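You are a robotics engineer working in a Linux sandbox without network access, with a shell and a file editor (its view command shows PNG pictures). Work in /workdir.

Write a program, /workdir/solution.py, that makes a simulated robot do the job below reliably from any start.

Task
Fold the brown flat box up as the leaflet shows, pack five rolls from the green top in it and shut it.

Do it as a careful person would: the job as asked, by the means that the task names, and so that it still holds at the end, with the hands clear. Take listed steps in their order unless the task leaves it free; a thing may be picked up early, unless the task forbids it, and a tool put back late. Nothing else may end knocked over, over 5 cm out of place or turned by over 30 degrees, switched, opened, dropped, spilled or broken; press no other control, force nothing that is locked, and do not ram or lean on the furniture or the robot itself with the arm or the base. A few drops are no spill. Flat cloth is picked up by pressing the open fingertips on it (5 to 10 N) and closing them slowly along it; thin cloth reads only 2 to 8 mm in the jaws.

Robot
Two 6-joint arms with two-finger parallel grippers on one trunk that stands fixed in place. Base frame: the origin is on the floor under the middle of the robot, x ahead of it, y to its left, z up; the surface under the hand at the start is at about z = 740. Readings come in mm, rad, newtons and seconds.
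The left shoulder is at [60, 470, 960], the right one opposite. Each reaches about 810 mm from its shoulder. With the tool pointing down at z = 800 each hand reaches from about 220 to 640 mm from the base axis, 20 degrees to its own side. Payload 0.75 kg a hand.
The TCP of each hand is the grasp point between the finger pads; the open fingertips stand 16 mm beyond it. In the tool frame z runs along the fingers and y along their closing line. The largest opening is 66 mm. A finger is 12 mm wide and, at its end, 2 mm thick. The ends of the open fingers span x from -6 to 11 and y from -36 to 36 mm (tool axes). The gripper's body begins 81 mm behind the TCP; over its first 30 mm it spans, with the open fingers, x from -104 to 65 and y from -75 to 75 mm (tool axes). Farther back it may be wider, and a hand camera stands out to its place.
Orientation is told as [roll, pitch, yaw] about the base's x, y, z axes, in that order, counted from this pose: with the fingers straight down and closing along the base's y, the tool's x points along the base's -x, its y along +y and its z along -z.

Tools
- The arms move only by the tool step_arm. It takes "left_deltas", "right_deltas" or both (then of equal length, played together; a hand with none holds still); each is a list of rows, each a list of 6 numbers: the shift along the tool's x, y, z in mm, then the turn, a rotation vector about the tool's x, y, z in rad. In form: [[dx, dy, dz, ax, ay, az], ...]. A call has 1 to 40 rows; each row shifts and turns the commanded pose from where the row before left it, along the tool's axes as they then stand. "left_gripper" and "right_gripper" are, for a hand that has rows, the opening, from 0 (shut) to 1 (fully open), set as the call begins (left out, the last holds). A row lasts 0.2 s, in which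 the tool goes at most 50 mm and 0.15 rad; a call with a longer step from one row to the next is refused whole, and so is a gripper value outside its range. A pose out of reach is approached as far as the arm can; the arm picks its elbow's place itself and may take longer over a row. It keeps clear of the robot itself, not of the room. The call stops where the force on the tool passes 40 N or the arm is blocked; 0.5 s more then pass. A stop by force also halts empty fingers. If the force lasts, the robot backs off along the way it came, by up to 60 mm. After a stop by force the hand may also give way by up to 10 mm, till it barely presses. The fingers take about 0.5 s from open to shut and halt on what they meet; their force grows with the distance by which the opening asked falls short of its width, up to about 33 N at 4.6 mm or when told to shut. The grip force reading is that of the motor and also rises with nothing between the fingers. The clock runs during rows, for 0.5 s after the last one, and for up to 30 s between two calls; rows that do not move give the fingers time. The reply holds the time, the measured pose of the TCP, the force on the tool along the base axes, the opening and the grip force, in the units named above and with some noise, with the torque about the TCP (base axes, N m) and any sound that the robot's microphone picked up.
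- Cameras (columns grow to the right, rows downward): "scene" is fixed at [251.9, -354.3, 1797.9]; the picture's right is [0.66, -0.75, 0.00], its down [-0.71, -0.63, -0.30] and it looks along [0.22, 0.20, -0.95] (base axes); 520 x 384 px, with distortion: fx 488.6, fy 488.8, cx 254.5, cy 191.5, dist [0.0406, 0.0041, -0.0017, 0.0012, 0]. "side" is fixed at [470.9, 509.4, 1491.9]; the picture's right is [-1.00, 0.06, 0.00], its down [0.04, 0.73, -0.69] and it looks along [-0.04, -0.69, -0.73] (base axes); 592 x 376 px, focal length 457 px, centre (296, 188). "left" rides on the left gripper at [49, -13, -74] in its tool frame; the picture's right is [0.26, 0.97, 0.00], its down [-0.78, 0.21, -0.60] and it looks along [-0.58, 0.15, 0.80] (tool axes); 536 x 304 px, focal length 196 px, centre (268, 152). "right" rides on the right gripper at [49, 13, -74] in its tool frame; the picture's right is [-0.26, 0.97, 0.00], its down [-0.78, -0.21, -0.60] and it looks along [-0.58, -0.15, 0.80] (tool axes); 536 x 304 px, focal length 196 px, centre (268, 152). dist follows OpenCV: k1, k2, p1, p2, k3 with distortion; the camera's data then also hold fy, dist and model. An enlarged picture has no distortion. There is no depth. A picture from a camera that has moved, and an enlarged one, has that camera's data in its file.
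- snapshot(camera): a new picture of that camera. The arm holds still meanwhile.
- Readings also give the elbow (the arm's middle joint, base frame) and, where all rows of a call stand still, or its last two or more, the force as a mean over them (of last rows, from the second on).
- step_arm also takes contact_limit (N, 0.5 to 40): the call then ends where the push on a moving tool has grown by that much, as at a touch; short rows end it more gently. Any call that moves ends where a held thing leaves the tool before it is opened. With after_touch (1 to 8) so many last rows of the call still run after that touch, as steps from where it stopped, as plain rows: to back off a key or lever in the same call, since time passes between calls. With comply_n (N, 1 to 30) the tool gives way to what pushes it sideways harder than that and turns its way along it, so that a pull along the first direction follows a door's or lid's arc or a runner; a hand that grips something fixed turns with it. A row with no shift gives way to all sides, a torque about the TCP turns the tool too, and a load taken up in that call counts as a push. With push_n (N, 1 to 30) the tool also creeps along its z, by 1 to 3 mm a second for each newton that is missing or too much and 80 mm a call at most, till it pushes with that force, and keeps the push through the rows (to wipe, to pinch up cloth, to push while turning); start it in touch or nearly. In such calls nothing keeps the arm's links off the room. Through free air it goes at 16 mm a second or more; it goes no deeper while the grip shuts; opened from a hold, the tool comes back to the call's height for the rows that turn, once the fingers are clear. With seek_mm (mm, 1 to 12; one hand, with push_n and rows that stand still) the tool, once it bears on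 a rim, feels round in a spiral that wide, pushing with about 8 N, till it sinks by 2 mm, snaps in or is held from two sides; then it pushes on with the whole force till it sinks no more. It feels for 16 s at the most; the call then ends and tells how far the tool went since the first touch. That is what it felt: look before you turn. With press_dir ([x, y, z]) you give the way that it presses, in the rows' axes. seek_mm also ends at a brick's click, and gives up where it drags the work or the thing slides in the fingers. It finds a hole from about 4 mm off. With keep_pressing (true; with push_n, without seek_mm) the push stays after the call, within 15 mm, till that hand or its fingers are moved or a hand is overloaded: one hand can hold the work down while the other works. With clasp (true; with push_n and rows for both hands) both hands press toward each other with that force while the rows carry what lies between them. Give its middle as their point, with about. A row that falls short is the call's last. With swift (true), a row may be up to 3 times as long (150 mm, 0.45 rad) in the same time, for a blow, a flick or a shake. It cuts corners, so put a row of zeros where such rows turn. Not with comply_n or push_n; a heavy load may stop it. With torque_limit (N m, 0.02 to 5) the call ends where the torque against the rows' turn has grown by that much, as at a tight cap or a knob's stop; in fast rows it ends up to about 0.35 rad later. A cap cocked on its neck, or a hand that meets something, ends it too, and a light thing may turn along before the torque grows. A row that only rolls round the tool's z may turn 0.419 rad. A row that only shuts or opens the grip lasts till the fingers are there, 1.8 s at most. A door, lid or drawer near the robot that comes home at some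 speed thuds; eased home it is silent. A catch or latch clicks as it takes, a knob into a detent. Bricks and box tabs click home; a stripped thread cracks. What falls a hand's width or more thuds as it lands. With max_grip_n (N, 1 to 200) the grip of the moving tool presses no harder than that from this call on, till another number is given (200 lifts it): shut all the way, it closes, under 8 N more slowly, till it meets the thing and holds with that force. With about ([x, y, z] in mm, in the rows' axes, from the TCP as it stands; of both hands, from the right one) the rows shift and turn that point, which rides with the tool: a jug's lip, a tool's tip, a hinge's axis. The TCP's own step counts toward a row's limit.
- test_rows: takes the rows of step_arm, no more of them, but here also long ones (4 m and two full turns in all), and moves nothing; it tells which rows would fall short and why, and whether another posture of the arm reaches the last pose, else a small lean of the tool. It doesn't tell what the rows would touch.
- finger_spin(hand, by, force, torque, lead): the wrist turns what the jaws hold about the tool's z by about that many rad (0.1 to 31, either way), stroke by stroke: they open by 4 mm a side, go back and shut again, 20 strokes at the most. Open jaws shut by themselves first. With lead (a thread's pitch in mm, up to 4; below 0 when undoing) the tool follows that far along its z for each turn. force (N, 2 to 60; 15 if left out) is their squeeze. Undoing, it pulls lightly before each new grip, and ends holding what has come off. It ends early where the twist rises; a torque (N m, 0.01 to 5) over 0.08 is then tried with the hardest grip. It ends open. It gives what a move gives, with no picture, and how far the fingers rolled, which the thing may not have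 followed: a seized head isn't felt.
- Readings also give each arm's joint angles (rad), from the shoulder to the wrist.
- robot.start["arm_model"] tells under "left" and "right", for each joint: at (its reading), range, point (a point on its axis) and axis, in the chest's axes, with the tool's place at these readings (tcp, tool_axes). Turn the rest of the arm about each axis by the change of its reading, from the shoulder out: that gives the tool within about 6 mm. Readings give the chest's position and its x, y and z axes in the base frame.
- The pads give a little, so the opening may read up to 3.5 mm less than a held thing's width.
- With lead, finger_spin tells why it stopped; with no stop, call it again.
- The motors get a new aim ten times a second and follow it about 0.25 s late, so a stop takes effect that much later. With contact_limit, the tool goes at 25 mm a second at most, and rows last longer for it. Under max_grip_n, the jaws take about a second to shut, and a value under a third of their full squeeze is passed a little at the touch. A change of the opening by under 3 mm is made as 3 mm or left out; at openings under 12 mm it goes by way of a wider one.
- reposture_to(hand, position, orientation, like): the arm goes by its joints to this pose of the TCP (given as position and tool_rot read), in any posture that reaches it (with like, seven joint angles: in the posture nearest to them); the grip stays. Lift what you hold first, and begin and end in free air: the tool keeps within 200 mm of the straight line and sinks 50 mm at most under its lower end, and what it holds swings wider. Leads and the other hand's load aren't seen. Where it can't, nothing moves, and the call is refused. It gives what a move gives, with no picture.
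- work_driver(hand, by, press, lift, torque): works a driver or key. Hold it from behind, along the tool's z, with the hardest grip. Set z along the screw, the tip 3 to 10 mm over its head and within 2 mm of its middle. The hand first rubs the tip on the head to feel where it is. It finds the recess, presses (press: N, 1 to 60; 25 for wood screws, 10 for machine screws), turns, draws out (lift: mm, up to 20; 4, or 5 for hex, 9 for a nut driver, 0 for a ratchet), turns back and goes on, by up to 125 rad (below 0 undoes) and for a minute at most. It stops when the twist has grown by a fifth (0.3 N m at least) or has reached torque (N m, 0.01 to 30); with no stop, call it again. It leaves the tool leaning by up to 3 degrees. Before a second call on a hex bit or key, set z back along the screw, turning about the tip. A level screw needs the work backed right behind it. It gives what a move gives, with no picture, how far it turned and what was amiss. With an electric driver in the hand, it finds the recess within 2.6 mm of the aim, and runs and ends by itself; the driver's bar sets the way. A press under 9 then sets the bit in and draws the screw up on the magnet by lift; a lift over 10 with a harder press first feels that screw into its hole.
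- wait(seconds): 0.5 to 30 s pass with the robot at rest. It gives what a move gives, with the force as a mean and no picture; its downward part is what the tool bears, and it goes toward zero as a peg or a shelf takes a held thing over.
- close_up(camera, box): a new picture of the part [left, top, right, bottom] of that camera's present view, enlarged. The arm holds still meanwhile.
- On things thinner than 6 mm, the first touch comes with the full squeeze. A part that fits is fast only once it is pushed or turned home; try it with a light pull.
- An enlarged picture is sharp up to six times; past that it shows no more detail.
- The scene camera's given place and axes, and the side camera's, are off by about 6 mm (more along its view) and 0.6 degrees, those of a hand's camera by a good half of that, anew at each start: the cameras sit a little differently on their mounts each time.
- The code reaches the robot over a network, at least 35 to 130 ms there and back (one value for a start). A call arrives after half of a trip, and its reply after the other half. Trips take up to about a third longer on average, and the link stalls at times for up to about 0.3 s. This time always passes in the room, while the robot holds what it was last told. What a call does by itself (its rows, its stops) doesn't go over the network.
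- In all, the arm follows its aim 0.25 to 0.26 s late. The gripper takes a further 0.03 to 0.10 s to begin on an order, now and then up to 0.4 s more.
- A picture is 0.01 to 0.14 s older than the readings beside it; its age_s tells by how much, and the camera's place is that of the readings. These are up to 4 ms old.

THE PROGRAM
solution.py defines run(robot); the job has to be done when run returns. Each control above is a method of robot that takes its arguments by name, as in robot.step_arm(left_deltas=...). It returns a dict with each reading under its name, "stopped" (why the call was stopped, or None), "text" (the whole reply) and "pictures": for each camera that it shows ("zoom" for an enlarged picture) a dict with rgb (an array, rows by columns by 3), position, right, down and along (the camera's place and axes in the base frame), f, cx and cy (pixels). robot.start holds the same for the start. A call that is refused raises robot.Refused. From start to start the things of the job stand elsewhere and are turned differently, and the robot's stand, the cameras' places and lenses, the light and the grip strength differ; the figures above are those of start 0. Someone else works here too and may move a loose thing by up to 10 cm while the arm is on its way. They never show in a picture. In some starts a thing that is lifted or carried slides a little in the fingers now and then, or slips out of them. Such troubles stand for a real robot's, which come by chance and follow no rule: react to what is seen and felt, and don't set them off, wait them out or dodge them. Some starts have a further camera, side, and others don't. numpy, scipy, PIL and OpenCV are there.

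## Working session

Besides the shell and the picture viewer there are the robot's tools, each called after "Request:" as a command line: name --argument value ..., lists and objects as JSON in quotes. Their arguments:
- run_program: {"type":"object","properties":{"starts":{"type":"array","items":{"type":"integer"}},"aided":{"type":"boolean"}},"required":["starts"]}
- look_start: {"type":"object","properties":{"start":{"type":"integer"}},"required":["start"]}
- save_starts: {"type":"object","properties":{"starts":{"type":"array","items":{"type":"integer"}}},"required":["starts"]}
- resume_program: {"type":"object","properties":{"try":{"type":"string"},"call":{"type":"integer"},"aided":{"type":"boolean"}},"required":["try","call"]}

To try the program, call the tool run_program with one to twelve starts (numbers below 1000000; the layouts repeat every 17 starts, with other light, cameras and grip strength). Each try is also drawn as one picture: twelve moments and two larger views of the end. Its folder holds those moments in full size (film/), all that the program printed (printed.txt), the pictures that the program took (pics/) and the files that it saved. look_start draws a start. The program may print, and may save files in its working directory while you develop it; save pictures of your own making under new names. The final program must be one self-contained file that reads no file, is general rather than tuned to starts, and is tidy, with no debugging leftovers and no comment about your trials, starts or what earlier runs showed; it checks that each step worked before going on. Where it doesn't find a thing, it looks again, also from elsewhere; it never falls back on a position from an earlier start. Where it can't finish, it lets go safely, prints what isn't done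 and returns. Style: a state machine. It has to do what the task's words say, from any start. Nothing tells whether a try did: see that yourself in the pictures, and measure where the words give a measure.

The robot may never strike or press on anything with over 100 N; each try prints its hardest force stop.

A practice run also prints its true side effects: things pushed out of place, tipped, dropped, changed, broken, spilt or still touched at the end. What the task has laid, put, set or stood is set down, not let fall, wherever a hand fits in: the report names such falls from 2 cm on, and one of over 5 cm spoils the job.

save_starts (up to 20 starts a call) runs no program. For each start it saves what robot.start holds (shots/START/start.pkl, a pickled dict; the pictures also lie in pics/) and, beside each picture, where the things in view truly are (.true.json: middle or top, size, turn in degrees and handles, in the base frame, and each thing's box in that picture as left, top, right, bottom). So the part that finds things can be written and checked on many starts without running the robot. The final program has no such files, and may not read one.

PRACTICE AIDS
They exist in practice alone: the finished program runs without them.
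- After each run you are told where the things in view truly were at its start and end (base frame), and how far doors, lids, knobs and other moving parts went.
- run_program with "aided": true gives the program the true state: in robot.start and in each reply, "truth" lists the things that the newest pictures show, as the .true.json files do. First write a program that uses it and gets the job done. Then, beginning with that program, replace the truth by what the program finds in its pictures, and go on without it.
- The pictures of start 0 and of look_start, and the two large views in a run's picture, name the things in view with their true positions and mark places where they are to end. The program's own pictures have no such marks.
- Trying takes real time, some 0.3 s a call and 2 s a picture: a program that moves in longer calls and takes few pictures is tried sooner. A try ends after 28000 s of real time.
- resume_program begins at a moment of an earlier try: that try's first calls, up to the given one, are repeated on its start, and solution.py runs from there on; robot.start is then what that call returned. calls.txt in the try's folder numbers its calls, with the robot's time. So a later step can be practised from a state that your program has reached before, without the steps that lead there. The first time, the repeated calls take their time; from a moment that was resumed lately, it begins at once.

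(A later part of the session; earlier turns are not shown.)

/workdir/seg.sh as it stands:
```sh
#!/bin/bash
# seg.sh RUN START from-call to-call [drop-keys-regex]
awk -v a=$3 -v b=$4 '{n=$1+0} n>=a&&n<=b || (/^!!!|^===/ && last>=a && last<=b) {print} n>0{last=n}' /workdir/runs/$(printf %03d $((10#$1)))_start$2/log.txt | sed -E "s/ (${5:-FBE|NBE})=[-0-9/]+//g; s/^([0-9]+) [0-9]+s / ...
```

```bash
cd /workdir; ./seg.sh 082 13 253 300 "FBE|NBE|NS|FS" 150;  ./seg.sh 082 11 263 312 "FBE|NBE|NS|FS" 150
```

```text
253 SEE right fold_flap ok clash 0.02 0.3s box 373 -243 -3.2 err [-7.1 -2.5 -0.2]
=== MARK lip.253 real 177
254 bring R8 tip -109,2,84 miss 2,2,3 w40 g0 F1,1,5 | box 380 -241 -3 
255 SEE right bring ok clash 0.03 0.1s box 370 -242 -3.7 err [-10.3  -1.4  -0.7] 
256 bring R4 tip -110,0,36 miss 0,0,1 w40 g0 F1,-1,6 | box 380 -241 -3 
257 bring R1 tip -110,-1,35 miss 0,-1,-1 w3 g21 F-1,-4,7 | box 383 -242 -4 
258 bring R7 tip -60,-16,35 miss -1,0,-0 w2 g21 F-6,-4,7 | box 427 -254 0 
259 bring R1 tip -109,1,35 miss 1,1,-0 w40 g0 F-4,-4,5 | box 427 -254 0 
260 bring R3 tip -109,1,104 miss 1,1,-2 w40 g0 F0,0,-8 | box 427 -254 0 
261 SEE right bring ok clash 0.03 0.1s box 418 -256 -0.6 err [-8.6 -1.6 -0.6] 
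262 fold_flap R20 tip -80,122,111 miss 0,-1,-0 w66 g0 F-8,-10,0 | FFE=-1 box 427 -254 0 
263 SEE right fold_flap ok clash 0.01 0.3s box 420 -257 -0.4 err [-6.9 -2.6 -0.4] rim=2/-0
264 fold_flap R6 tip -1,163,26 miss -1,-1,-4 w66 g0 F-0,0,4 | FFE=-1 box 427 -254 0 
265 SEE right fold_flap ok clash 0.04 0.1s box 421 -255 -0.2 err [-5.9 -1.1 -0.2] 
266 land R1 tip -0,162,26 miss -0,-2,-4 w66 g0 F-6,-6,2 | FFE=-1 box 427 -254 0 
267 land R1 tip 1,163,29 miss 1,-0,-1 w66 g0 F9,9,-6 | FFE=-1 box 427 -254 0 
268 land R2 tip -0,164,5 miss -0,-0,-0 w66 g0 F2,1,4 | FFE=-1 box 427 -254 0 
269 land R4 tip -0,164,1 miss -0,0,2 w65 g0 F-12,-13,24 | FFE=-1 box 427 -254 0 
270 land R1 tip -0,165,1 miss -0,1,2 w65 g0 F-7,-9,20 | FFE=-1 box 427 -254 0 
271 fold R1 tip -0,165,1 miss -0,1,2 w59 g8 F0,2,20 | FFE=-1 box 427 -251 0 
272 fold R11 tip -2,160,11 miss -2,1,2 w59 g8 F9,11,7 | FFE=-1 inner=9 rim=10 box 429 -254 0 
273 fold R9 tip -3,153,17 miss -3,-2,1 w56 g6 F8,11,7 | FFE=-1 inner=14 rim=20 box 432 -259 2 
274 fold R6 tip -3,148,23 miss -3,-1,0 w54 g7 F1,5,24 | FFE=-1 inner=21 rim=28 box 433 -260 3 
275 fold R1 tip -2,148,23 miss -2,-1,1 w55 g8 F1,2,9 | FFE=-1 inner=22 rim=28 box 433 -260 2 
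276 fold R4 tip -1,153,19 miss -1,-1,3 w60 g0 F-7,-5,4 | FFE=-1 front=-1 inner=5 rim=9 box 431 -262 2 
277 fold R3 tip 1,157,10 miss 1,-1,2 w60 g0 F-11,-10,11 | FFE=-1 inner=5 rim=9 box 432 -262 2 
278 fold R5 tip -1,158,80 miss -1,0,1 w60 g0 F0,0,-8 | FFE=-1 inner=5 rim=9 box 432 -262 2 
279 fold_flap R8 tip -78,123,112 miss 2,1,0 w66 g0 F11,10,-4 | FFE=-1 inner=5 rim=9 box 432 -262 2 
280 SEE right fold_flap ok clash 0.01 0.3s box 426 -264 1.8 err [-6.1 -2.1 -0.2] rim=14/9 inner=-1/5
281 fold_flap R6 tip -1,159,30 miss -1,-2,-0 w66 g0 F1,2,4 | FFE=-1 inner=5 rim=9 box 432 -262 2 
282 SEE right fold_flap ok clash 0.06 0.1s box 426 -263 1.9 err [-5.9 -1.2 -0.1] rim=14/9 inner=-1/5
283 land R1 tip -1,160,29 miss -1,-1,-1 w66 g0 F-12,-11,3 | FFE=-1 inner=5 rim=9 box 432 -262 2 
284 land R1 tip 1,164,33 miss 1,2,2 w66 g0 F0,1,-7 | FFE=-1 inner=5 rim=9 box 432 -262 2 
285 land R2 tip -1,163,4 miss -1,1,-2 w66 g0 F-2,-2,4 | FFE=-1 inner=5 rim=9 box 432 -262 2 
286 land R1 tip -0,161,3 miss -0,-0,-2 w66 g0 F8,7,-7 | FFE=-1 inner=5 rim=9 box 432 -262 2 
287 land R1 tip 0,162,7 miss 0,0,1 w66 g0 F13,13,-6 | FFE=-1 inner=5 rim=9 box 432 -262 2 
288 land R4 tip -2,160,2 miss -2,-1,2 w66 g1 F6,5,26 | FFE=-1 inner=5 rim=9 box 432 -262 2 
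289 fold R1 tip -2,159,2 miss -2,-3,1 w62 g8 F-2,-4,27 | FFE=-1 inner=5 rim=9 box 432 -262 2 
290 fold R13 tip -3,153,10 miss -3,0,1 w61 g7 F10,13,11 | FFE=-1 inner=14 rim=19 box 435 -265 3 
291 fold R6 tip -4,144,16 miss -4,-4,1 w58 g5 F7,11,13 | FFE=-1 inner=21 rim=28 box 439 -271 5 
292 fold R6 tip -4,138,21 miss -4,-4,-0 w54 g8 F4,8,29 | FFE=-1 inner=33 rim=32 box 440 -273 6 
293 fold R1 tip -3,136,24 miss -3,-2,2 w51 g2 F1,0,2 | FFE=-1 front=2 inner=29 rim=30 box 440 -280 5 [held thing]
295 fold R1 tip -3,136,24 miss -3,-2,2 w51 g1 F-5,-1,6 | FFE=-1 front=2 inner=29 rim=30 box 440 -280 5 
296 fold R4 tip 0,143,17 miss 0,-1,3 w61 g0 F-11,-6,7 | FFE=-1 inner=12 rim=12 box 441 -280 5 
297 fold R4 tip 1,147,7 miss 1,-1,2 w62 g1 F-10,-10,11 | FFE=-1 inner=12 rim=12 box 442 -279 5 
298 fold R5 tip 0,149,78 miss 0,0,1 w61 g0 F1,0,-7 | FFE=-1 inner=12 rim=12 box 442 -279 5 
299 fold_flap R8 tip -80,123,112 miss 0,1,1 w66 g0 F10,9,-4 | FFE=-1 inner=12 rim=12 box 442 -279 5 
300 SEE right fold_flap ok clash 0.01 0.4s box 436 -281 5.1 err [-6.1 -1.8  0.1] rim=22/12 inner=0/12
=== MARK back_ears.300 real 217
263 SEE right fold_flap ok clash 0.01 0.4s box 385 -249 -0.9 err [-2.7 -2.1 -0.9]
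=== MARK lip.263 real 181
264 bring R8 tip -109,1,82 miss 1,1,1 w40 g0 F2,1,4 | NFE=-2 box 388 -247 0 
265 SEE right bring ok clash 0.03 0.1s box 383 -252 -1.1 err [-5.2 -4.6 -1.1] 
266 bring R4 tip -112,-0,37 miss -2,-0,1 w40 g0 F2,2,6 | NFE=-2 box 388 -247 0 
267 bring R1 tip -111,-1,34 miss -1,-1,-2 w40 g0 F-5,-7,4 | NFE=-2 box 388 -247 0 
268 bring R1 tip -109,0,34 miss 1,0,-1 w2 g33 F-4,-6,2 | NFE=-2 box 388 -246 -1 
269 bring R7 tip -72,-5,35 miss 1,-1,-1 w2 g33 F-3,-2,4 | NFE=-2 box 426 -252 0 
270 bring R1 tip -108,-0,35 miss 2,-0,-1 w40 g0 F-5,-5,4 | NFE=-2 box 426 -252 0 
271 bring R3 tip -108,0,106 miss 2,0,-0 w40 g0 F0,-0,-8 | NFE=-2 box 426 -252 0 
272 SEE right bring ok clash 0.03 0.1s box 421 -255 -0.7 err [-4.6 -3.3 -0.7] 
273 fold_flap R20 tip -81,122,110 miss -1,-0,-1 w66 g0 F-9,-10,1 | FFE=-1 NFE=-2 box 426 -252 0 
274 SEE right fold_flap ok clash 0.01 0.4s box 422 -256 -0.7 err [-4.  -4.3 -0.7] rim=2/-0
275 fold_flap R6 tip -0,158,24 miss -0,-6,-6 w66 g0 F-7,-5,3 | FFE=-1 NFE=-2 box 426 -252 0 
276 SEE right fold_flap ok clash 0.07 0.1s box 422 -256 -0.7 err [-4.  -4.1 -0.7] 
277 land R1 tip 1,161,26 miss 1,-3,-4 w66 g0 F-10,-11,2 | FFE=-1 NFE=-2 box 426 -252 0 
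278 land R1 tip 1,166,33 miss 1,2,3 w66 g0 F7,7,-6 | FFE=-1 NFE=-2 box 426 -252 0 
279 land R2 tip -1,164,6 miss -1,0,1 w66 g0 F2,3,4 | FFE=-1 NFE=-2 box 426 -252 0 
280 land R1 tip -2,163,2 miss -2,-1,-3 w66 g0 F-11,-12,4 | FFE=-1 NFE=-2 box 426 -252 0 
281 land R1 tip 0,164,6 miss 0,0,1 w66 g0 F-1,-1,-7 | FFE=-1 NFE=-2 box 426 -252 0 
282 land R4 tip 2,166,1 miss 2,2,2 w66 g0 F-9,-10,23 | FFE=-1 NFE=-2 box 426 -252 0 
283 fold R1 tip 2,163,1 miss 2,-0,2 w59 g8 F-0,-2,28 | FFE=-1 NFE=-2 rim=1 box 426 -251 0 
284 fold R12 tip -1,158,11 miss -1,-0,2 w58 g8 F9,13,13 | FFE=-1 inner=10 NFE=-2 rim=10 box 427 -254 1 
285 fold R9 tip -2,152,17 miss -2,-2,1 w57 g5 F8,12,14 | FFE=-1 inner=15 NFE=-2 rim=21 box 430 -257 3 
286 fold R6 tip -2,144,22 miss -2,-3,0 w54 g8 F2,8,29 | FFE=-1 inner=22 NFE=-2 rim=27 box 433 -261 4 
287 fold R1 tip 1,144,26 miss 1,-1,3 w55 g10 F3,2,3 | FFE=-1 front=2 inner=23 NFE=-2 rim=26 box 433 -261 3 
288 fold R4 tip 2,150,19 miss 2,-0,4 w60 g0 F-9,-7,4 | FFE=-1 front=-1 inner=5 NFE=-2 rim=8 box 432 -263 2 
289 fold R4 tip 3,154,10 miss 3,-0,3 w59 g0 F-8,-8,10 | FFE=-1 front=-1 inner=5 NFE=-2 rim=8 box 432 -263 2 
290 fold R5 tip -2,153,81 miss -2,-1,2 w60 g0 F-1,1,-7 | FFE=-1 front=-1 inner=5 NFE=-2 rim=8 box 432 -263 2 
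291 fold_flap R8 tip -78,124,113 miss 2,1,2 w66 g0 F9,11,-4 | FFE=-1 front=-1 inner=5 NFE=-2 rim=8 box 432 -263 2 
292 SEE right fold_flap ok clash 0.01 0.4s box 428 -267 1.6 err [-4.4 -4.3 -0.4] rim=12/8 inner=-0/5
293 fold_flap R6 tip -2,161,28 miss -2,-1,-3 w66 g0 F-1,-1,4 | FFE=-1 front=-1 inner=5 NFE=-2 rim=8 box 432 -263 2 
294 SEE right fold_flap ok clash 0.07 0.1s box 428 -267 1.6 err [-4.4 -3.8 -0.4] rim=12/8 inner=-0/5
295 land R1 tip -2,162,27 miss -2,1,-4 w66 g0 F-2,-2,2 | FFE=-1 front=-1 inner=5 NFE=-2 rim=8 box 432 -263 2 
296 land R1 tip -2,164,29 miss -2,2,-2 w66 g0 F5,7,-6 | FFE=-1 front=-1 inner=5 NFE=-2 rim=8 box 432 -263 2 
297 land R2 tip -2,163,5 miss -2,1,-1 w66 g0 F2,3,3 | FFE=-1 front=-1 inner=5 NFE=-2 rim=8 box 432 -263 2 
298 land R1 tip -1,162,4 miss -1,0,-2 w66 g0 F-11,-11,3 | FFE=-1 front=-1 inner=5 NFE=-2 rim=8 box 432 -263 2 
299 land R1 tip 2,161,5 miss 2,-1,-1 w66 g0 F9,9,-7 | FFE=-1 front=-1 inner=5 NFE=-2 rim=8 box 432 -263 2 
300 land R4 tip 1,160,2 miss 1,-2,2 w66 g1 F-2,-2,26 | FFE=-1 inner=5 NFE=-2 rim=8 box 432 -263 2 
301 fold R1 tip 2,159,2 miss 2,-3,2 w62 g9 F-2,-3,26 | FFE=-1 inner=5 NFE=-2 rim=8 box 432 -262 2 
302 fold R14 tip -1,154,11 miss -1,0,2 w60 g7 F11,12,12 | FFE=-1 inner=15 NFE=-2 rim=18 box 433 -265 3 
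303 fold R6 tip -3,145,17 miss -3,-3,1 w56 g7 F7,12,13 | FFE=-1 inner=23 NFE=-2 rim=26 box 437 -271 6 
304 fold R6 tip -3,140,22 miss -3,-2,-0 w53 g7 F4,11,29 | FFE=-1 inner=38 NFE=-2 rim=28 box 437 -271 6 
305 fold R1 tip -2,142,23 miss -2,1,1 w51 g0 F1,1,0 | FFE=-1 inner=36 NFE=-2 rim=27 box 437 -273 6 [held thing]
307 fold R1 tip -2,142,23 miss -2,1,1 w51 g0 F1,2,10 | FFE=-1 inner=36 NFE=-2 rim=28 box 437 -273 6 
308 fold R4 tip 3,147,19 miss 3,-1,4 w61 g0 F-11,-6,4 | FFE=-1 inner=15 NFE=-2 rim=11 box 439 -275 5 
309 fold R4 tip 4,150,8 miss 4,-1,2 w61 g0 F-8,-9,10 | FFE=-1 inner=15 NFE=-2 rim=11 box 439 -275 5 
310 fold R5 tip -0,151,78 miss -0,-0,1 w61 g0 F1,-1,-6 | FFE=-1 inner=15 NFE=-2 rim=11 box 438 -275 6 
311 fold_flap R8 tip -79,121,111 miss 1,-1,-1 w66 g0 F10,10,-4 | FFE=-1 inner=15 NFE=-2 rim=11 box 438 -275 6 
312 SEE right fold_flap ok clash 0.01 0.4s box 434 -280 4.9 err [-3.8 -4.7 -1.1] rim=23/11 inner=1/15
=== MARK back_ears.312 real 221
```

```bash
cd /workdir; ./seg.sh 082 13 383 450 "FBE|NBE|NS|FS|FFE|NFE" 170
```

```text
383 SEE left turn_ears_in ok clash 0.01 0.4s box 396 -85 -0.5 err [-4.7 -2.4  0.5] rim=22/12 inner=1/12
=== MARK front_wall.383 real 306
384 look_at_front L14 tip -45,124,123 miss 0,-0,-1 w66 g0 F5,-7,-4 | inner=12 rim=12 box 401 -83 -1 
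385 SEE left look_at_front ok clash 0.02 0.8s box 396 -85 -0.5 err [-4.6 -2.1  0.5] rim=16/12 inner=6/12
386 lift_front L9 tip 2,188,51 miss 2,-2,4 w66 g0 F2,-1,4 | inner=12 rim=12 box 401 -83 -1 
387 lift_front L6 tip 4,149,23 miss 4,-0,0 w66 g0 F-9,7,3 | inner=12 rim=12 box 401 -83 -1 
388 lift_front L1 tip 3,148,23 miss 3,-1,1 w66 g0 F9,-7,-6 | inner=12 rim=12 box 401 -83 -1 
389 lift_front L33 tip 5,45,86 miss 5,1,1 w66 g0 F-9,13,3 | front=91 inner=17 rim=19 box 402 -84 -1 
390 lift_front L16 tip 1,162,104 miss 1,-0,0 w66 g0 F9,-9,-6 | front=43 inner=14 rim=14 box 402 -84 -1 
391 look_at_front L8 tip -43,121,123 miss 2,-2,-1 w66 g0 F-9,13,-0 | front=43 inner=14 rim=14 box 402 -84 -1 
392 SEE left look_at_front ok clash 0.02 0.7s box 396 -86 -0.9 err [-5.8 -2.2  0.1] front=41/43 rim=23/14 inner=7/14
=== MARK lock.392 real 320
393 roll_lip_over L15 tip -31,224,48 miss 4,-1,5 w4 g0 F-3,0,4 | front=43 inner=14 rim=14 box 402 -84 -1 
394 unpin R6 tip -0,-66,99 miss 1,0,0 w46 g0 F-0,1,-8 | front=43 inner=14 rim=14 box 401 -84 -1 
395 hold_side R6 tip -115,-24,76 miss 1,1,1 w49 g0 F8,9,-6 | front=43 inner=14 rim=14 box 401 -84 -1 
396 hold_side R3 tip -117,-24,31 miss -1,1,1 w49 g0 F0,1,5 | front=43 inner=14 rim=14 box 401 -84 -1 
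397 hold_side R1 tip -117,-26,29 miss -2,-1,-1 w49 g0 F-5,-5,4 | front=43 inner=14 rim=14 box 401 -84 -1 
398 hold_side R3 tip -106,-25,30 miss -2,-0,1 w2 g21 F-8,-6,6 | front=42 inner=14 rim=14 box 402 -83 -1 
399 hold_side R3 tip -106,-25,30 miss -1,-0,1 w2 g20 F-5,-1,14 | front=42 inner=14 rim=14 box 402 -83 -1 
400 roll_lip_over L2 tip -34,208,22 miss 1,1,2 w4 g0 F-5,6,5 | front=42 inner=14 rim=14 box 402 -83 -1 
401 roll_lip_over L1 tip -34,208,18 miss 1,1,-2 w4 g0 F-6,4,6 | front=42 inner=14 rim=14 box 402 -83 -1 
402 roll_lip_over L13 tip -34,153,49 miss 1,3,-3 w4 g0 F0,2,-6 | front=42 inner=14 rim=14 box 402 -83 -1 
403 fold_to L22 tip -32,82,77 miss 3,4,-5 w3 g0 F-7,10,4 | front=85 inner=14 rim=16 box 402 -83 -1 
404 fold_to L1 tip -34,79,80 miss 1,1,-2 w3 g0 F0,1,-8 | front=86 inner=14 rim=16 box 402 -83 -1 
405 fold_to L8 tip -30,77,61 miss 5,0,3 w50 g0 F-7,11,7 | front=90 inner=29 rim=33 box 402 -83 -1 
406 fold_to L1 tip -31,76,60 miss 4,-0,2 w50 g0 F-5,11,8 | front=90 inner=29 rim=35 box 402 -83 -1 
407 fold_to L3 tip -30,73,54 miss 5,0,6 w49 g0 F-10,15,11 | front=91 inner=30 rim=46 box 403 -83 -1 
408 fold_to L1 tip -30,73,53 miss 5,0,5 w50 g0 F-7,16,15 | front=91 inner=30 rim=47 box 403 -83 -1 
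409 let_side_go R1 tip -105,-26,30 miss 0,-1,0 w2 g20 F7,7,-8 | front=91 inner=30 rim=48 box 403 -84 -1 
410 let_side_go R1 tip -105,-26,30 miss 0,-1,0 w30 g0 F5,7,-6 | front=91 inner=30 rim=48 box 403 -84 -1 
411 let_side_go R2 tip -107,-25,79 miss -1,0,-1 w30 g0 F2,2,-7 | front=91 inner=30 rim=49 box 403 -84 -1 
412 hold_side R10 tip 111,-29,71 miss -5,-4,-4 w48 g0 F-13,-9,2 | front=91 inner=30 rim=50 box 403 -84 -1 
413 hold_side R3 tip 113,-29,23 miss -3,-4,-7 w48 g0 F-4,-2,4 | front=91 inner=30 rim=50 box 403 -84 -1 
414 hold_side R1 tip 116,-26,31 miss 1,-1,1 w48 g0 F-0,1,-7 | front=91 inner=30 rim=50 box 403 -84 -1 
415 hold_side R3 tip 107,-25,35 miss 2,0,5 w2 g21 F15,9,-0 | front=91 inner=30 rim=55 box 403 -85 -1 
416 let_side_go R1 tip 106,-26,34 miss 0,-1,4 w2 g21 F-13,-8,6 | front=91 inner=30 rim=55 box 402 -85 -1 
417 let_side_go R1 tip 105,-26,30 miss -0,-1,0 w30 g0 F-8,-4,4 | front=91 inner=30 rim=56 box 402 -85 -1 
418 let_side_go R3 tip 108,-27,83 miss 1,-2,3 w30 g0 F0,0,-7 | front=91 inner=30 rim=56 box 402 -85 -1 
419 SEE right roll_lip_over ok clash 0.01 0.1s box 397 -89 -0.8 err [-5.2 -3.6  0.2] rim=62/56 inner=20/30
420 push_lip_down L3 tip -32,69,48 miss 3,4,0 w40 g0 F-8,13,11 | front=91 inner=33 rim=60 box 402 -84 -1 
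421 push_lip_down L3 tip -30,64,47 miss 5,-0,10 w40 g0 F-8,14,19 | front=91 inner=42 rim=56 box 404 -89 -1 
422 push_lip_down L3 tip -29,62,46 miss 6,-4,18 w36 g0 F-9,16,21 | front=91 inner=61 rim=48 box 405 -92 -1 
423 push_lip_down L3 tip -37,71,11 miss -2,4,-11 w31 g2 F-6,12,6 | front=88 inner=78 rim=77 box 402 -84 -1 
424 push_lip_down L3 tip -38,73,5 miss -3,5,-12 w30 g3 F-5,14,6 | front=89 inner=84 rim=74 box 401 -83 -1 
425 push_lip_down L3 tip -36,75,8 miss -1,2,-9 w31 g0 F-7,19,7 | front=89 inner=94 rim=70 box 400 -89 -2 
426 push_lip_down L3 tip -39,77,14 miss -4,-4,3 w11 g19 F7,-20,0 | front=90 inner=111 rim=69 box 399 -90 -1 UP 746 3 
427 push_lip_down L3 tip -39,77,15 miss -4,-4,3 w11 g20 F8,-18,-1 | front=90 inner=111 rim=69 box 399 -90 -1 UP 746 3 
428 click_tabs L2 tip -38,82,11 miss -3,0,-0 w36 g1 F-1,2,0 | front=89 inner=97 rim=58 box 398 -79 -2 
429 click_tabs L4 tip -42,80,19 miss -2,2,-4 w37 g4 F8,-16,-6 | front=88 inner=92 rim=53 box 393 -73 -2 UP 757 8 
430 click_tabs L1 tip -40,79,22 miss -0,1,-1 w37 g5 F-1,1,-7 | front=88 inner=92 rim=53 box 394 -75 -2 UP 758 7 
431 click_tabs L3 tip -38,79,24 miss 2,0,1 w10 g1 F4,-7,-5 | back=-2 front=90 inner=118 rim=61 box 397 -86 -1 UP 764 10 
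432 click_tabs L4 tip -42,83,12 miss -2,5,-11 w8 g20 F-6,13,4 | front=90 inner=116 rim=63 box 392 -83 -2 UP 747 3 
433 click_tabs L3 tip -43,82,11 miss -3,4,-12 w9 g21 F-6,15,5 | front=90 inner=116 rim=64 box 392 -84 -1 UP 745 2 
434 click_tabs L3 tip -43,80,14 miss -3,2,-9 w9 g21 F-7,17,6 | front=90 inner=115 rim=65 box 392 -86 -1 UP 746 3 
435 click_tabs L3 tip -41,78,19 miss -1,-0,-5 w11 g21 F-7,19,10 | front=90 inner=114 rim=66 box 394 -90 -2 UP 749 5 
436 click_tabs L2 tip -41,76,22 miss -1,-2,-1 w12 g21 F-7,20,12 | front=90 inner=114 rim=66 box 394 -92 -2 UP 751 6 
437 click_tabs L4 tip -45,80,15 miss -5,2,-8 w8 g21 F8,-17,-7 | front=90 inner=117 rim=63 box 392 -85 0 UP 751 0 
438 click_tabs L2 tip -44,80,17 miss -4,1,-6 w40 g1 F6,-15,0 | front=87 inner=94 rim=47 box 392 -72 -1 
439 click_tabs L2 tip -41,78,76 miss -1,0,-5 w42 g5 F-1,-1,-7 | back=-2 front=86 inner=91 rim=46 box 394 -71 -3 UP 796 4 
440 look_at_front L8 tip -45,121,125 miss 0,-3,1 w66 g0 F11,-15,-2 | front=52 inner=67 rim=38 box 392 -72 -4 
441 SEE left look_at_front ok clash 0.01 0.8s box 398 -81 -3.6 err [ 5.8 -9.5  0.4] front=41/52 rim=80/38 inner=36/67
!!! SETBACK lock the front wall has not locked check_front <- lock:1724
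442 let_go R2 tip 112,-25,94 miss 4,1,12 w42 g0 F5,2,-2 | front=52 inner=67 rim=38 box 392 -72 -4 
443 let_go R6 tip 112,-60,164 miss 1,-2,2 w42 g0 F1,-0,-8 | front=52 inner=67 rim=38 box 392 -72 -4 
444 park L16 tip -132,500,245 miss 0,-4,1 w66 g0 F9,-2,1 | FW=1 inner=67 rim=38 box 392 -72 -4 
445 park R21 tip -66,-525,245 miss 1,-1,1 w66 g0 F-7,5,-4 | FW=1 box 392 -72 -4 
446 SEE scene locate ok clash 0.01 0.3s box 386 -75 -3.6 err [-6.2 -3.   0.4] 
447 SEE scene recover ok clash 0.01 1.3s box 386 -75 -3.7 err [-5.8 -2.8  0.3] 
=== MARK front_wall.447 real 369
448 pin L19 tip -0,201,109 miss -0,1,-1 w66 g0 F-9,6,2 | front=52 inner=67 rim=38 box 392 -72 -4 
449 pin R19 tip -3,-70,90 miss -3,-2,-2 w46 g0 F-6,-6,4 | front=52 inner=67 rim=38 box 392 -72 -4 
450 pin R1 tip 1,-67,92 miss 1,1,-0 w46 g0 F-8,-6,2 | front=52 inner=67 rim=38 box 392 -72 -4 
```

```bash
cd /workdir; ./seg.sh 082 11 405 452 "FBE|NBE|NS|FS|FFE|NFE" 170; ./seg.sh 082 9 272 299 "FBE|NBE|NS|FS|FFE|NFE" 130 | grep -E "fold |land R4|SEE"
```

```text
405 SEE left look_at_front ok clash 0.02 0.8s box 394 -79 -1.2 err [-3.2  0.4 -0.2] front=40/42 rim=24/13 inner=9/17
=== MARK lock.405 real 325
406 roll_lip_over L14 tip -31,226,46 miss 4,1,3 w5 g0 F-3,2,4 | front=42 inner=17 rim=13 box 397 -79 -1 
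407 unpin R6 tip 1,-66,101 miss 1,2,3 w46 g0 F-2,1,-6 | front=42 inner=17 rim=13 box 397 -79 -1 
408 hold_side R7 tip -114,-24,76 miss 2,1,1 w49 g0 F8,9,-5 | front=42 inner=17 rim=13 box 397 -79 -1 
409 hold_side R3 tip -113,-24,29 miss 2,1,-1 w49 g0 F3,1,5 | front=42 inner=17 rim=13 box 397 -79 -1 
410 hold_side R1 tip -117,-27,26 miss -1,-2,-4 w49 g0 F7,8,-7 | front=42 inner=17 rim=13 box 397 -79 -1 
411 hold_side R3 tip -103,-22,29 miss 1,3,-0 w2 g33 F-8,-8,4 | front=42 inner=17 rim=13 box 399 -74 0 UP 743 1 
412 hold_side R3 tip -103,-25,28 miss 2,0,-2 w2 g33 F-2,-3,7 | front=42 inner=17 rim=13 box 400 -75 1 
413 roll_lip_over L2 tip -33,208,22 miss 2,1,2 w5 g0 F-6,5,5 | front=42 inner=17 rim=13 box 400 -75 1 
414 roll_lip_over L1 tip -34,207,19 miss 1,-0,-1 w5 g0 F2,-1,5 | front=42 inner=17 rim=13 box 400 -75 1 
415 roll_lip_over L13 tip -33,149,51 miss 2,0,-1 w5 g0 F0,2,-7 | front=42 inner=17 rim=13 box 400 -75 1 
416 fold_to L22 tip -32,80,79 miss 3,3,-2 w5 g0 F-6,10,3 | front=87 inner=18 rim=14 box 400 -75 1 
417 fold_to L1 tip -36,77,82 miss -1,0,0 w5 g0 F8,-5,-5 | front=88 inner=19 rim=15 box 400 -75 1 
418 fold_to L8 tip -32,75,62 miss 3,-2,4 w50 g0 F-8,11,7 | front=90 inner=35 rim=29 box 400 -75 1 
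419 fold_to L1 tip -33,75,62 miss 2,-2,4 w50 g0 F3,-1,8 | front=90 inner=35 rim=29 box 400 -75 1 
420 fold_to L3 tip -31,71,57 miss 4,-1,8 w50 g0 F-10,16,12 | front=91 inner=37 rim=38 box 401 -76 0 
421 fold_to L1 tip -31,71,56 miss 4,-2,8 w50 g0 F1,4,16 | front=91 inner=37 rim=39 box 401 -76 0 
422 let_side_go R1 tip -103,-27,27 miss 2,-2,-3 w2 g33 F9,11,-13 | front=91 inner=37 rim=40 box 399 -78 0 
423 let_side_go R1 tip -103,-27,31 miss 2,-2,1 w30 g0 F8,8,-7 | front=91 inner=38 rim=40 box 399 -78 0 
424 let_side_go R2 tip -106,-25,81 miss 0,-0,1 w30 g0 F1,-1,-8 | front=91 inner=38 rim=40 box 399 -78 0 
425 hold_side R10 tip 115,-26,76 miss -1,-1,1 w48 g0 F-14,-8,1 | front=91 inner=38 rim=41 box 399 -78 0 
426 hold_side R3 tip 116,-25,30 miss 0,0,0 w48 g0 F2,2,4 | front=91 inner=38 rim=42 box 399 -78 0 
427 hold_side R1 tip 117,-26,29 miss 2,-1,-1 w48 g0 F-13,-10,3 | front=91 inner=38 rim=42 box 399 -78 0 
428 hold_side R3 tip 108,-29,30 miss 3,-4,0 w2 g33 F16,8,-2 | front=90 inner=38 rim=50 box 399 -79 -1 
429 let_side_go R1 tip 108,-26,30 miss 2,-1,-0 w2 g33 F-14,-8,4 | front=90 inner=37 rim=52 box 399 -77 0 
430 let_side_go R1 tip 108,-25,30 miss 3,-0,-0 w30 g0 F-13,-7,3 | front=90 inner=37 rim=53 box 399 -77 0 
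431 let_side_go R3 tip 111,-22,84 miss 5,3,4 w30 g0 F-1,-0,-7 | front=90 inner=37 rim=53 box 399 -77 0 
432 SEE right roll_lip_over ok clash 0.01 0.1s box 396 -78 -0.7 err [-3.1 -1.3 -0.7] rim=62/53 inner=20/37
433 push_lip_down L3 tip -35,67,46 miss -0,2,-1 w40 g1 F-8,11,10 | front=91 inner=43 rim=55 box 401 -75 0 
434 push_lip_down L3 tip -33,67,36 miss 2,2,0 w41 g1 F-5,9,10 | front=91 inner=70 rim=50 box 402 -77 0 
435 push_lip_down L3 tip -33,68,29 miss 2,3,1 w37 g2 F-5,11,11 | front=91 inner=85 rim=49 box 401 -76 0 
436 push_lip_down L3 tip -37,70,20 miss -2,3,-2 w30 g5 F0,-1,0 | front=89 inner=101 rim=49 box 400 -77 0 [held thing]
438 push_lip_down L2 tip -41,72,9 miss -6,5,-12 w32 g3 F-6,12,7 | front=89 inner=104 rim=50 box 399 -73 0 
439 push_lip_down L3 tip -43,74,6 miss -8,5,-11 w29 g5 F-5,15,9 | front=90 inner=108 rim=50 box 398 -74 0 
440 push_lip_down L3 tip -42,73,11 miss -7,-1,-6 w33 g13 F-6,17,10 | front=90 inner=108 rim=48 box 398 -77 0 UP 743 1 
441 push_lip_down L3 tip -42,73,17 miss -7,-8,6 w10 g28 F4,-11,3 | front=91 inner=122 rim=57 box 397 -84 0 UP 746 3 
442 push_lip_down L3 tip -42,73,17 miss -7,-8,6 w10 g28 F5,-11,4 | front=90 inner=121 rim=58 box 397 -84 0 UP 746 3 
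443 click_tabs L2 tip -41,76,17 miss -6,-5,6 w35 g4 F-4,5,2 | front=89 inner=110 rim=44 box 397 -73 -1 UP 744 2 
444 click_tabs L4 tip -45,79,16 miss -5,1,-7 w36 g3 F7,-13,-7 | front=89 inner=107 rim=42 box 395 -64 -1 UP 747 2 
445 click_tabs L1 tip -44,79,20 miss -4,1,-3 w36 g3 F5,-8,-8 | front=89 inner=107 rim=42 box 396 -65 -1 UP 750 3 
446 click_tabs L3 tip -43,79,22 miss -3,0,-1 w8 g29 F6,-12,-0 | back=-3 front=90 inner=120 rim=59 box 398 -78 0 UP 759 6 
447 click_tabs L4 tip -48,83,10 miss -8,5,-13 w8 g30 F-6,12,5 | front=90 inner=120 rim=60 box 393 -73 0 
448 click_tabs L3 tip -48,81,11 miss -8,3,-12 w9 g32 F-6,15,6 | front=90 inner=119 rim=60 box 393 -75 0 UP 743 1 
449 click_tabs L3 tip -47,79,15 miss -7,1,-8 w9 g32 F-4,15,9 | front=90 inner=118 rim=61 box 394 -77 0 UP 745 2 
450 click_tabs L3 tip -46,75,22 miss -6,-3,-1 w10 g33 F-6,17,12 | front=90 inner=118 rim=62 box 395 -82 -1 UP 748 5 
451 click_tabs L2 tip -45,74,25 miss -5,-4,2 w12 g33 F-5,18,14 | front=90 inner=115 rim=65 box 395 -84 -1 UP 750 6 
452 click_tabs L4 tip -48,81,14 miss -8,3,-10 w8 g32 F7,-16,-7 | front=90 inner=118 rim=61 box 393 -75 0 UP 746 0 
272 fold R9 tip -2,150,17 miss -2,-3,1 w58 g7 F7,13,14 | inner=15 rim=21 box 425 -264 3 
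273 fold R6 tip -3,142,23 miss -3,-4,0 w55 g7 F5,11,28 | inner=15 rim=34 box 427 -267 5 
274 fold R2 tip -2,139,24 miss -2,-3,2 w52 g0 F0,0,-1 | inner=-1 rim=12 box 427 -270 4 [held thing]
276 fold R1 tip -2,140,24 miss -2,-2,1 w52 g0 F-0,-0,3 | inner=-1 rim=12 box 427 -270 4 
277 fold R4 tip 1,146,19 miss 1,-2,4 w61 g0 F-9,-7,2 | inner=-1 rim=12 box 427 -270 4 
278 fold R3 tip 1,150,10 miss 1,-2,2 w61 g1 F-10,-11,11 | inner=-1 rim=12 box 427 -270 4 
279 fold R5 tip 1,153,79 miss 1,1,-0 w61 g0 F0,-1,-6 | inner=-1 rim=12 box 427 -269 4 
281 SEE right fold_flap ok clash 0.01 0.3s box 429 -271 4.2 err [ 1.7 -2.4  0.2] rim=13/12
283 SEE right fold_flap ok clash 0.05 0.1s box 429 -271 4.2 err [ 2.  -1.8  0.2] 
287 land R4 tip -0,162,2 miss -0,0,2 w66 g0 F4,2,27 | inner=-1 rim=12 box 427 -269 4 
288 fold R1 tip -0,160,2 miss -0,-1,2 w62 g6 F-3,-6,25 | inner=-1 rim=12 box 427 -269 4 
289 fold R13 tip -1,156,10 miss -1,1,2 w60 g9 F11,13,12 | inner=6 rim=23 box 429 -271 6 
290 fold R6 tip -2,148,17 miss -2,-2,1 w58 g7 F7,12,15 | inner=11 rim=32 box 435 -276 8 
291 fold R6 tip -3,141,22 miss -3,-2,0 w55 g8 F5,12,29 | inner=14 rim=44 box 437 -280 9 
292 fold R1 tip -2,139,24 miss -2,-2,2 w53 g3 F0,1,0 | inner=13 rim=45 box 436 -284 8 [held thing]
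294 fold R1 tip -2,139,24 miss -2,-2,2 w53 g3 F-2,-1,7 | inner=13 rim=45 box 436 -284 8 
295 fold R4 tip 1,147,18 miss 1,-0,3 w61 g0 F-6,-4,3 | inner=-1 rim=21 box 437 -284 8 
296 fold R4 tip 3,149,8 miss 3,-2,2 w62 g1 F-9,-9,8 | inner=-1 rim=21 box 438 -284 8 
297 fold R5 tip 1,151,78 miss 1,-0,1 w62 g0 F-1,-0,-7 | inner=-1 rim=21 box 437 -283 8 
299 SEE right fold_flap ok clash 0.01 0.4s box 439 -285 7.9 err [ 1.7 -2.5 -0.1] rim=20/21
```

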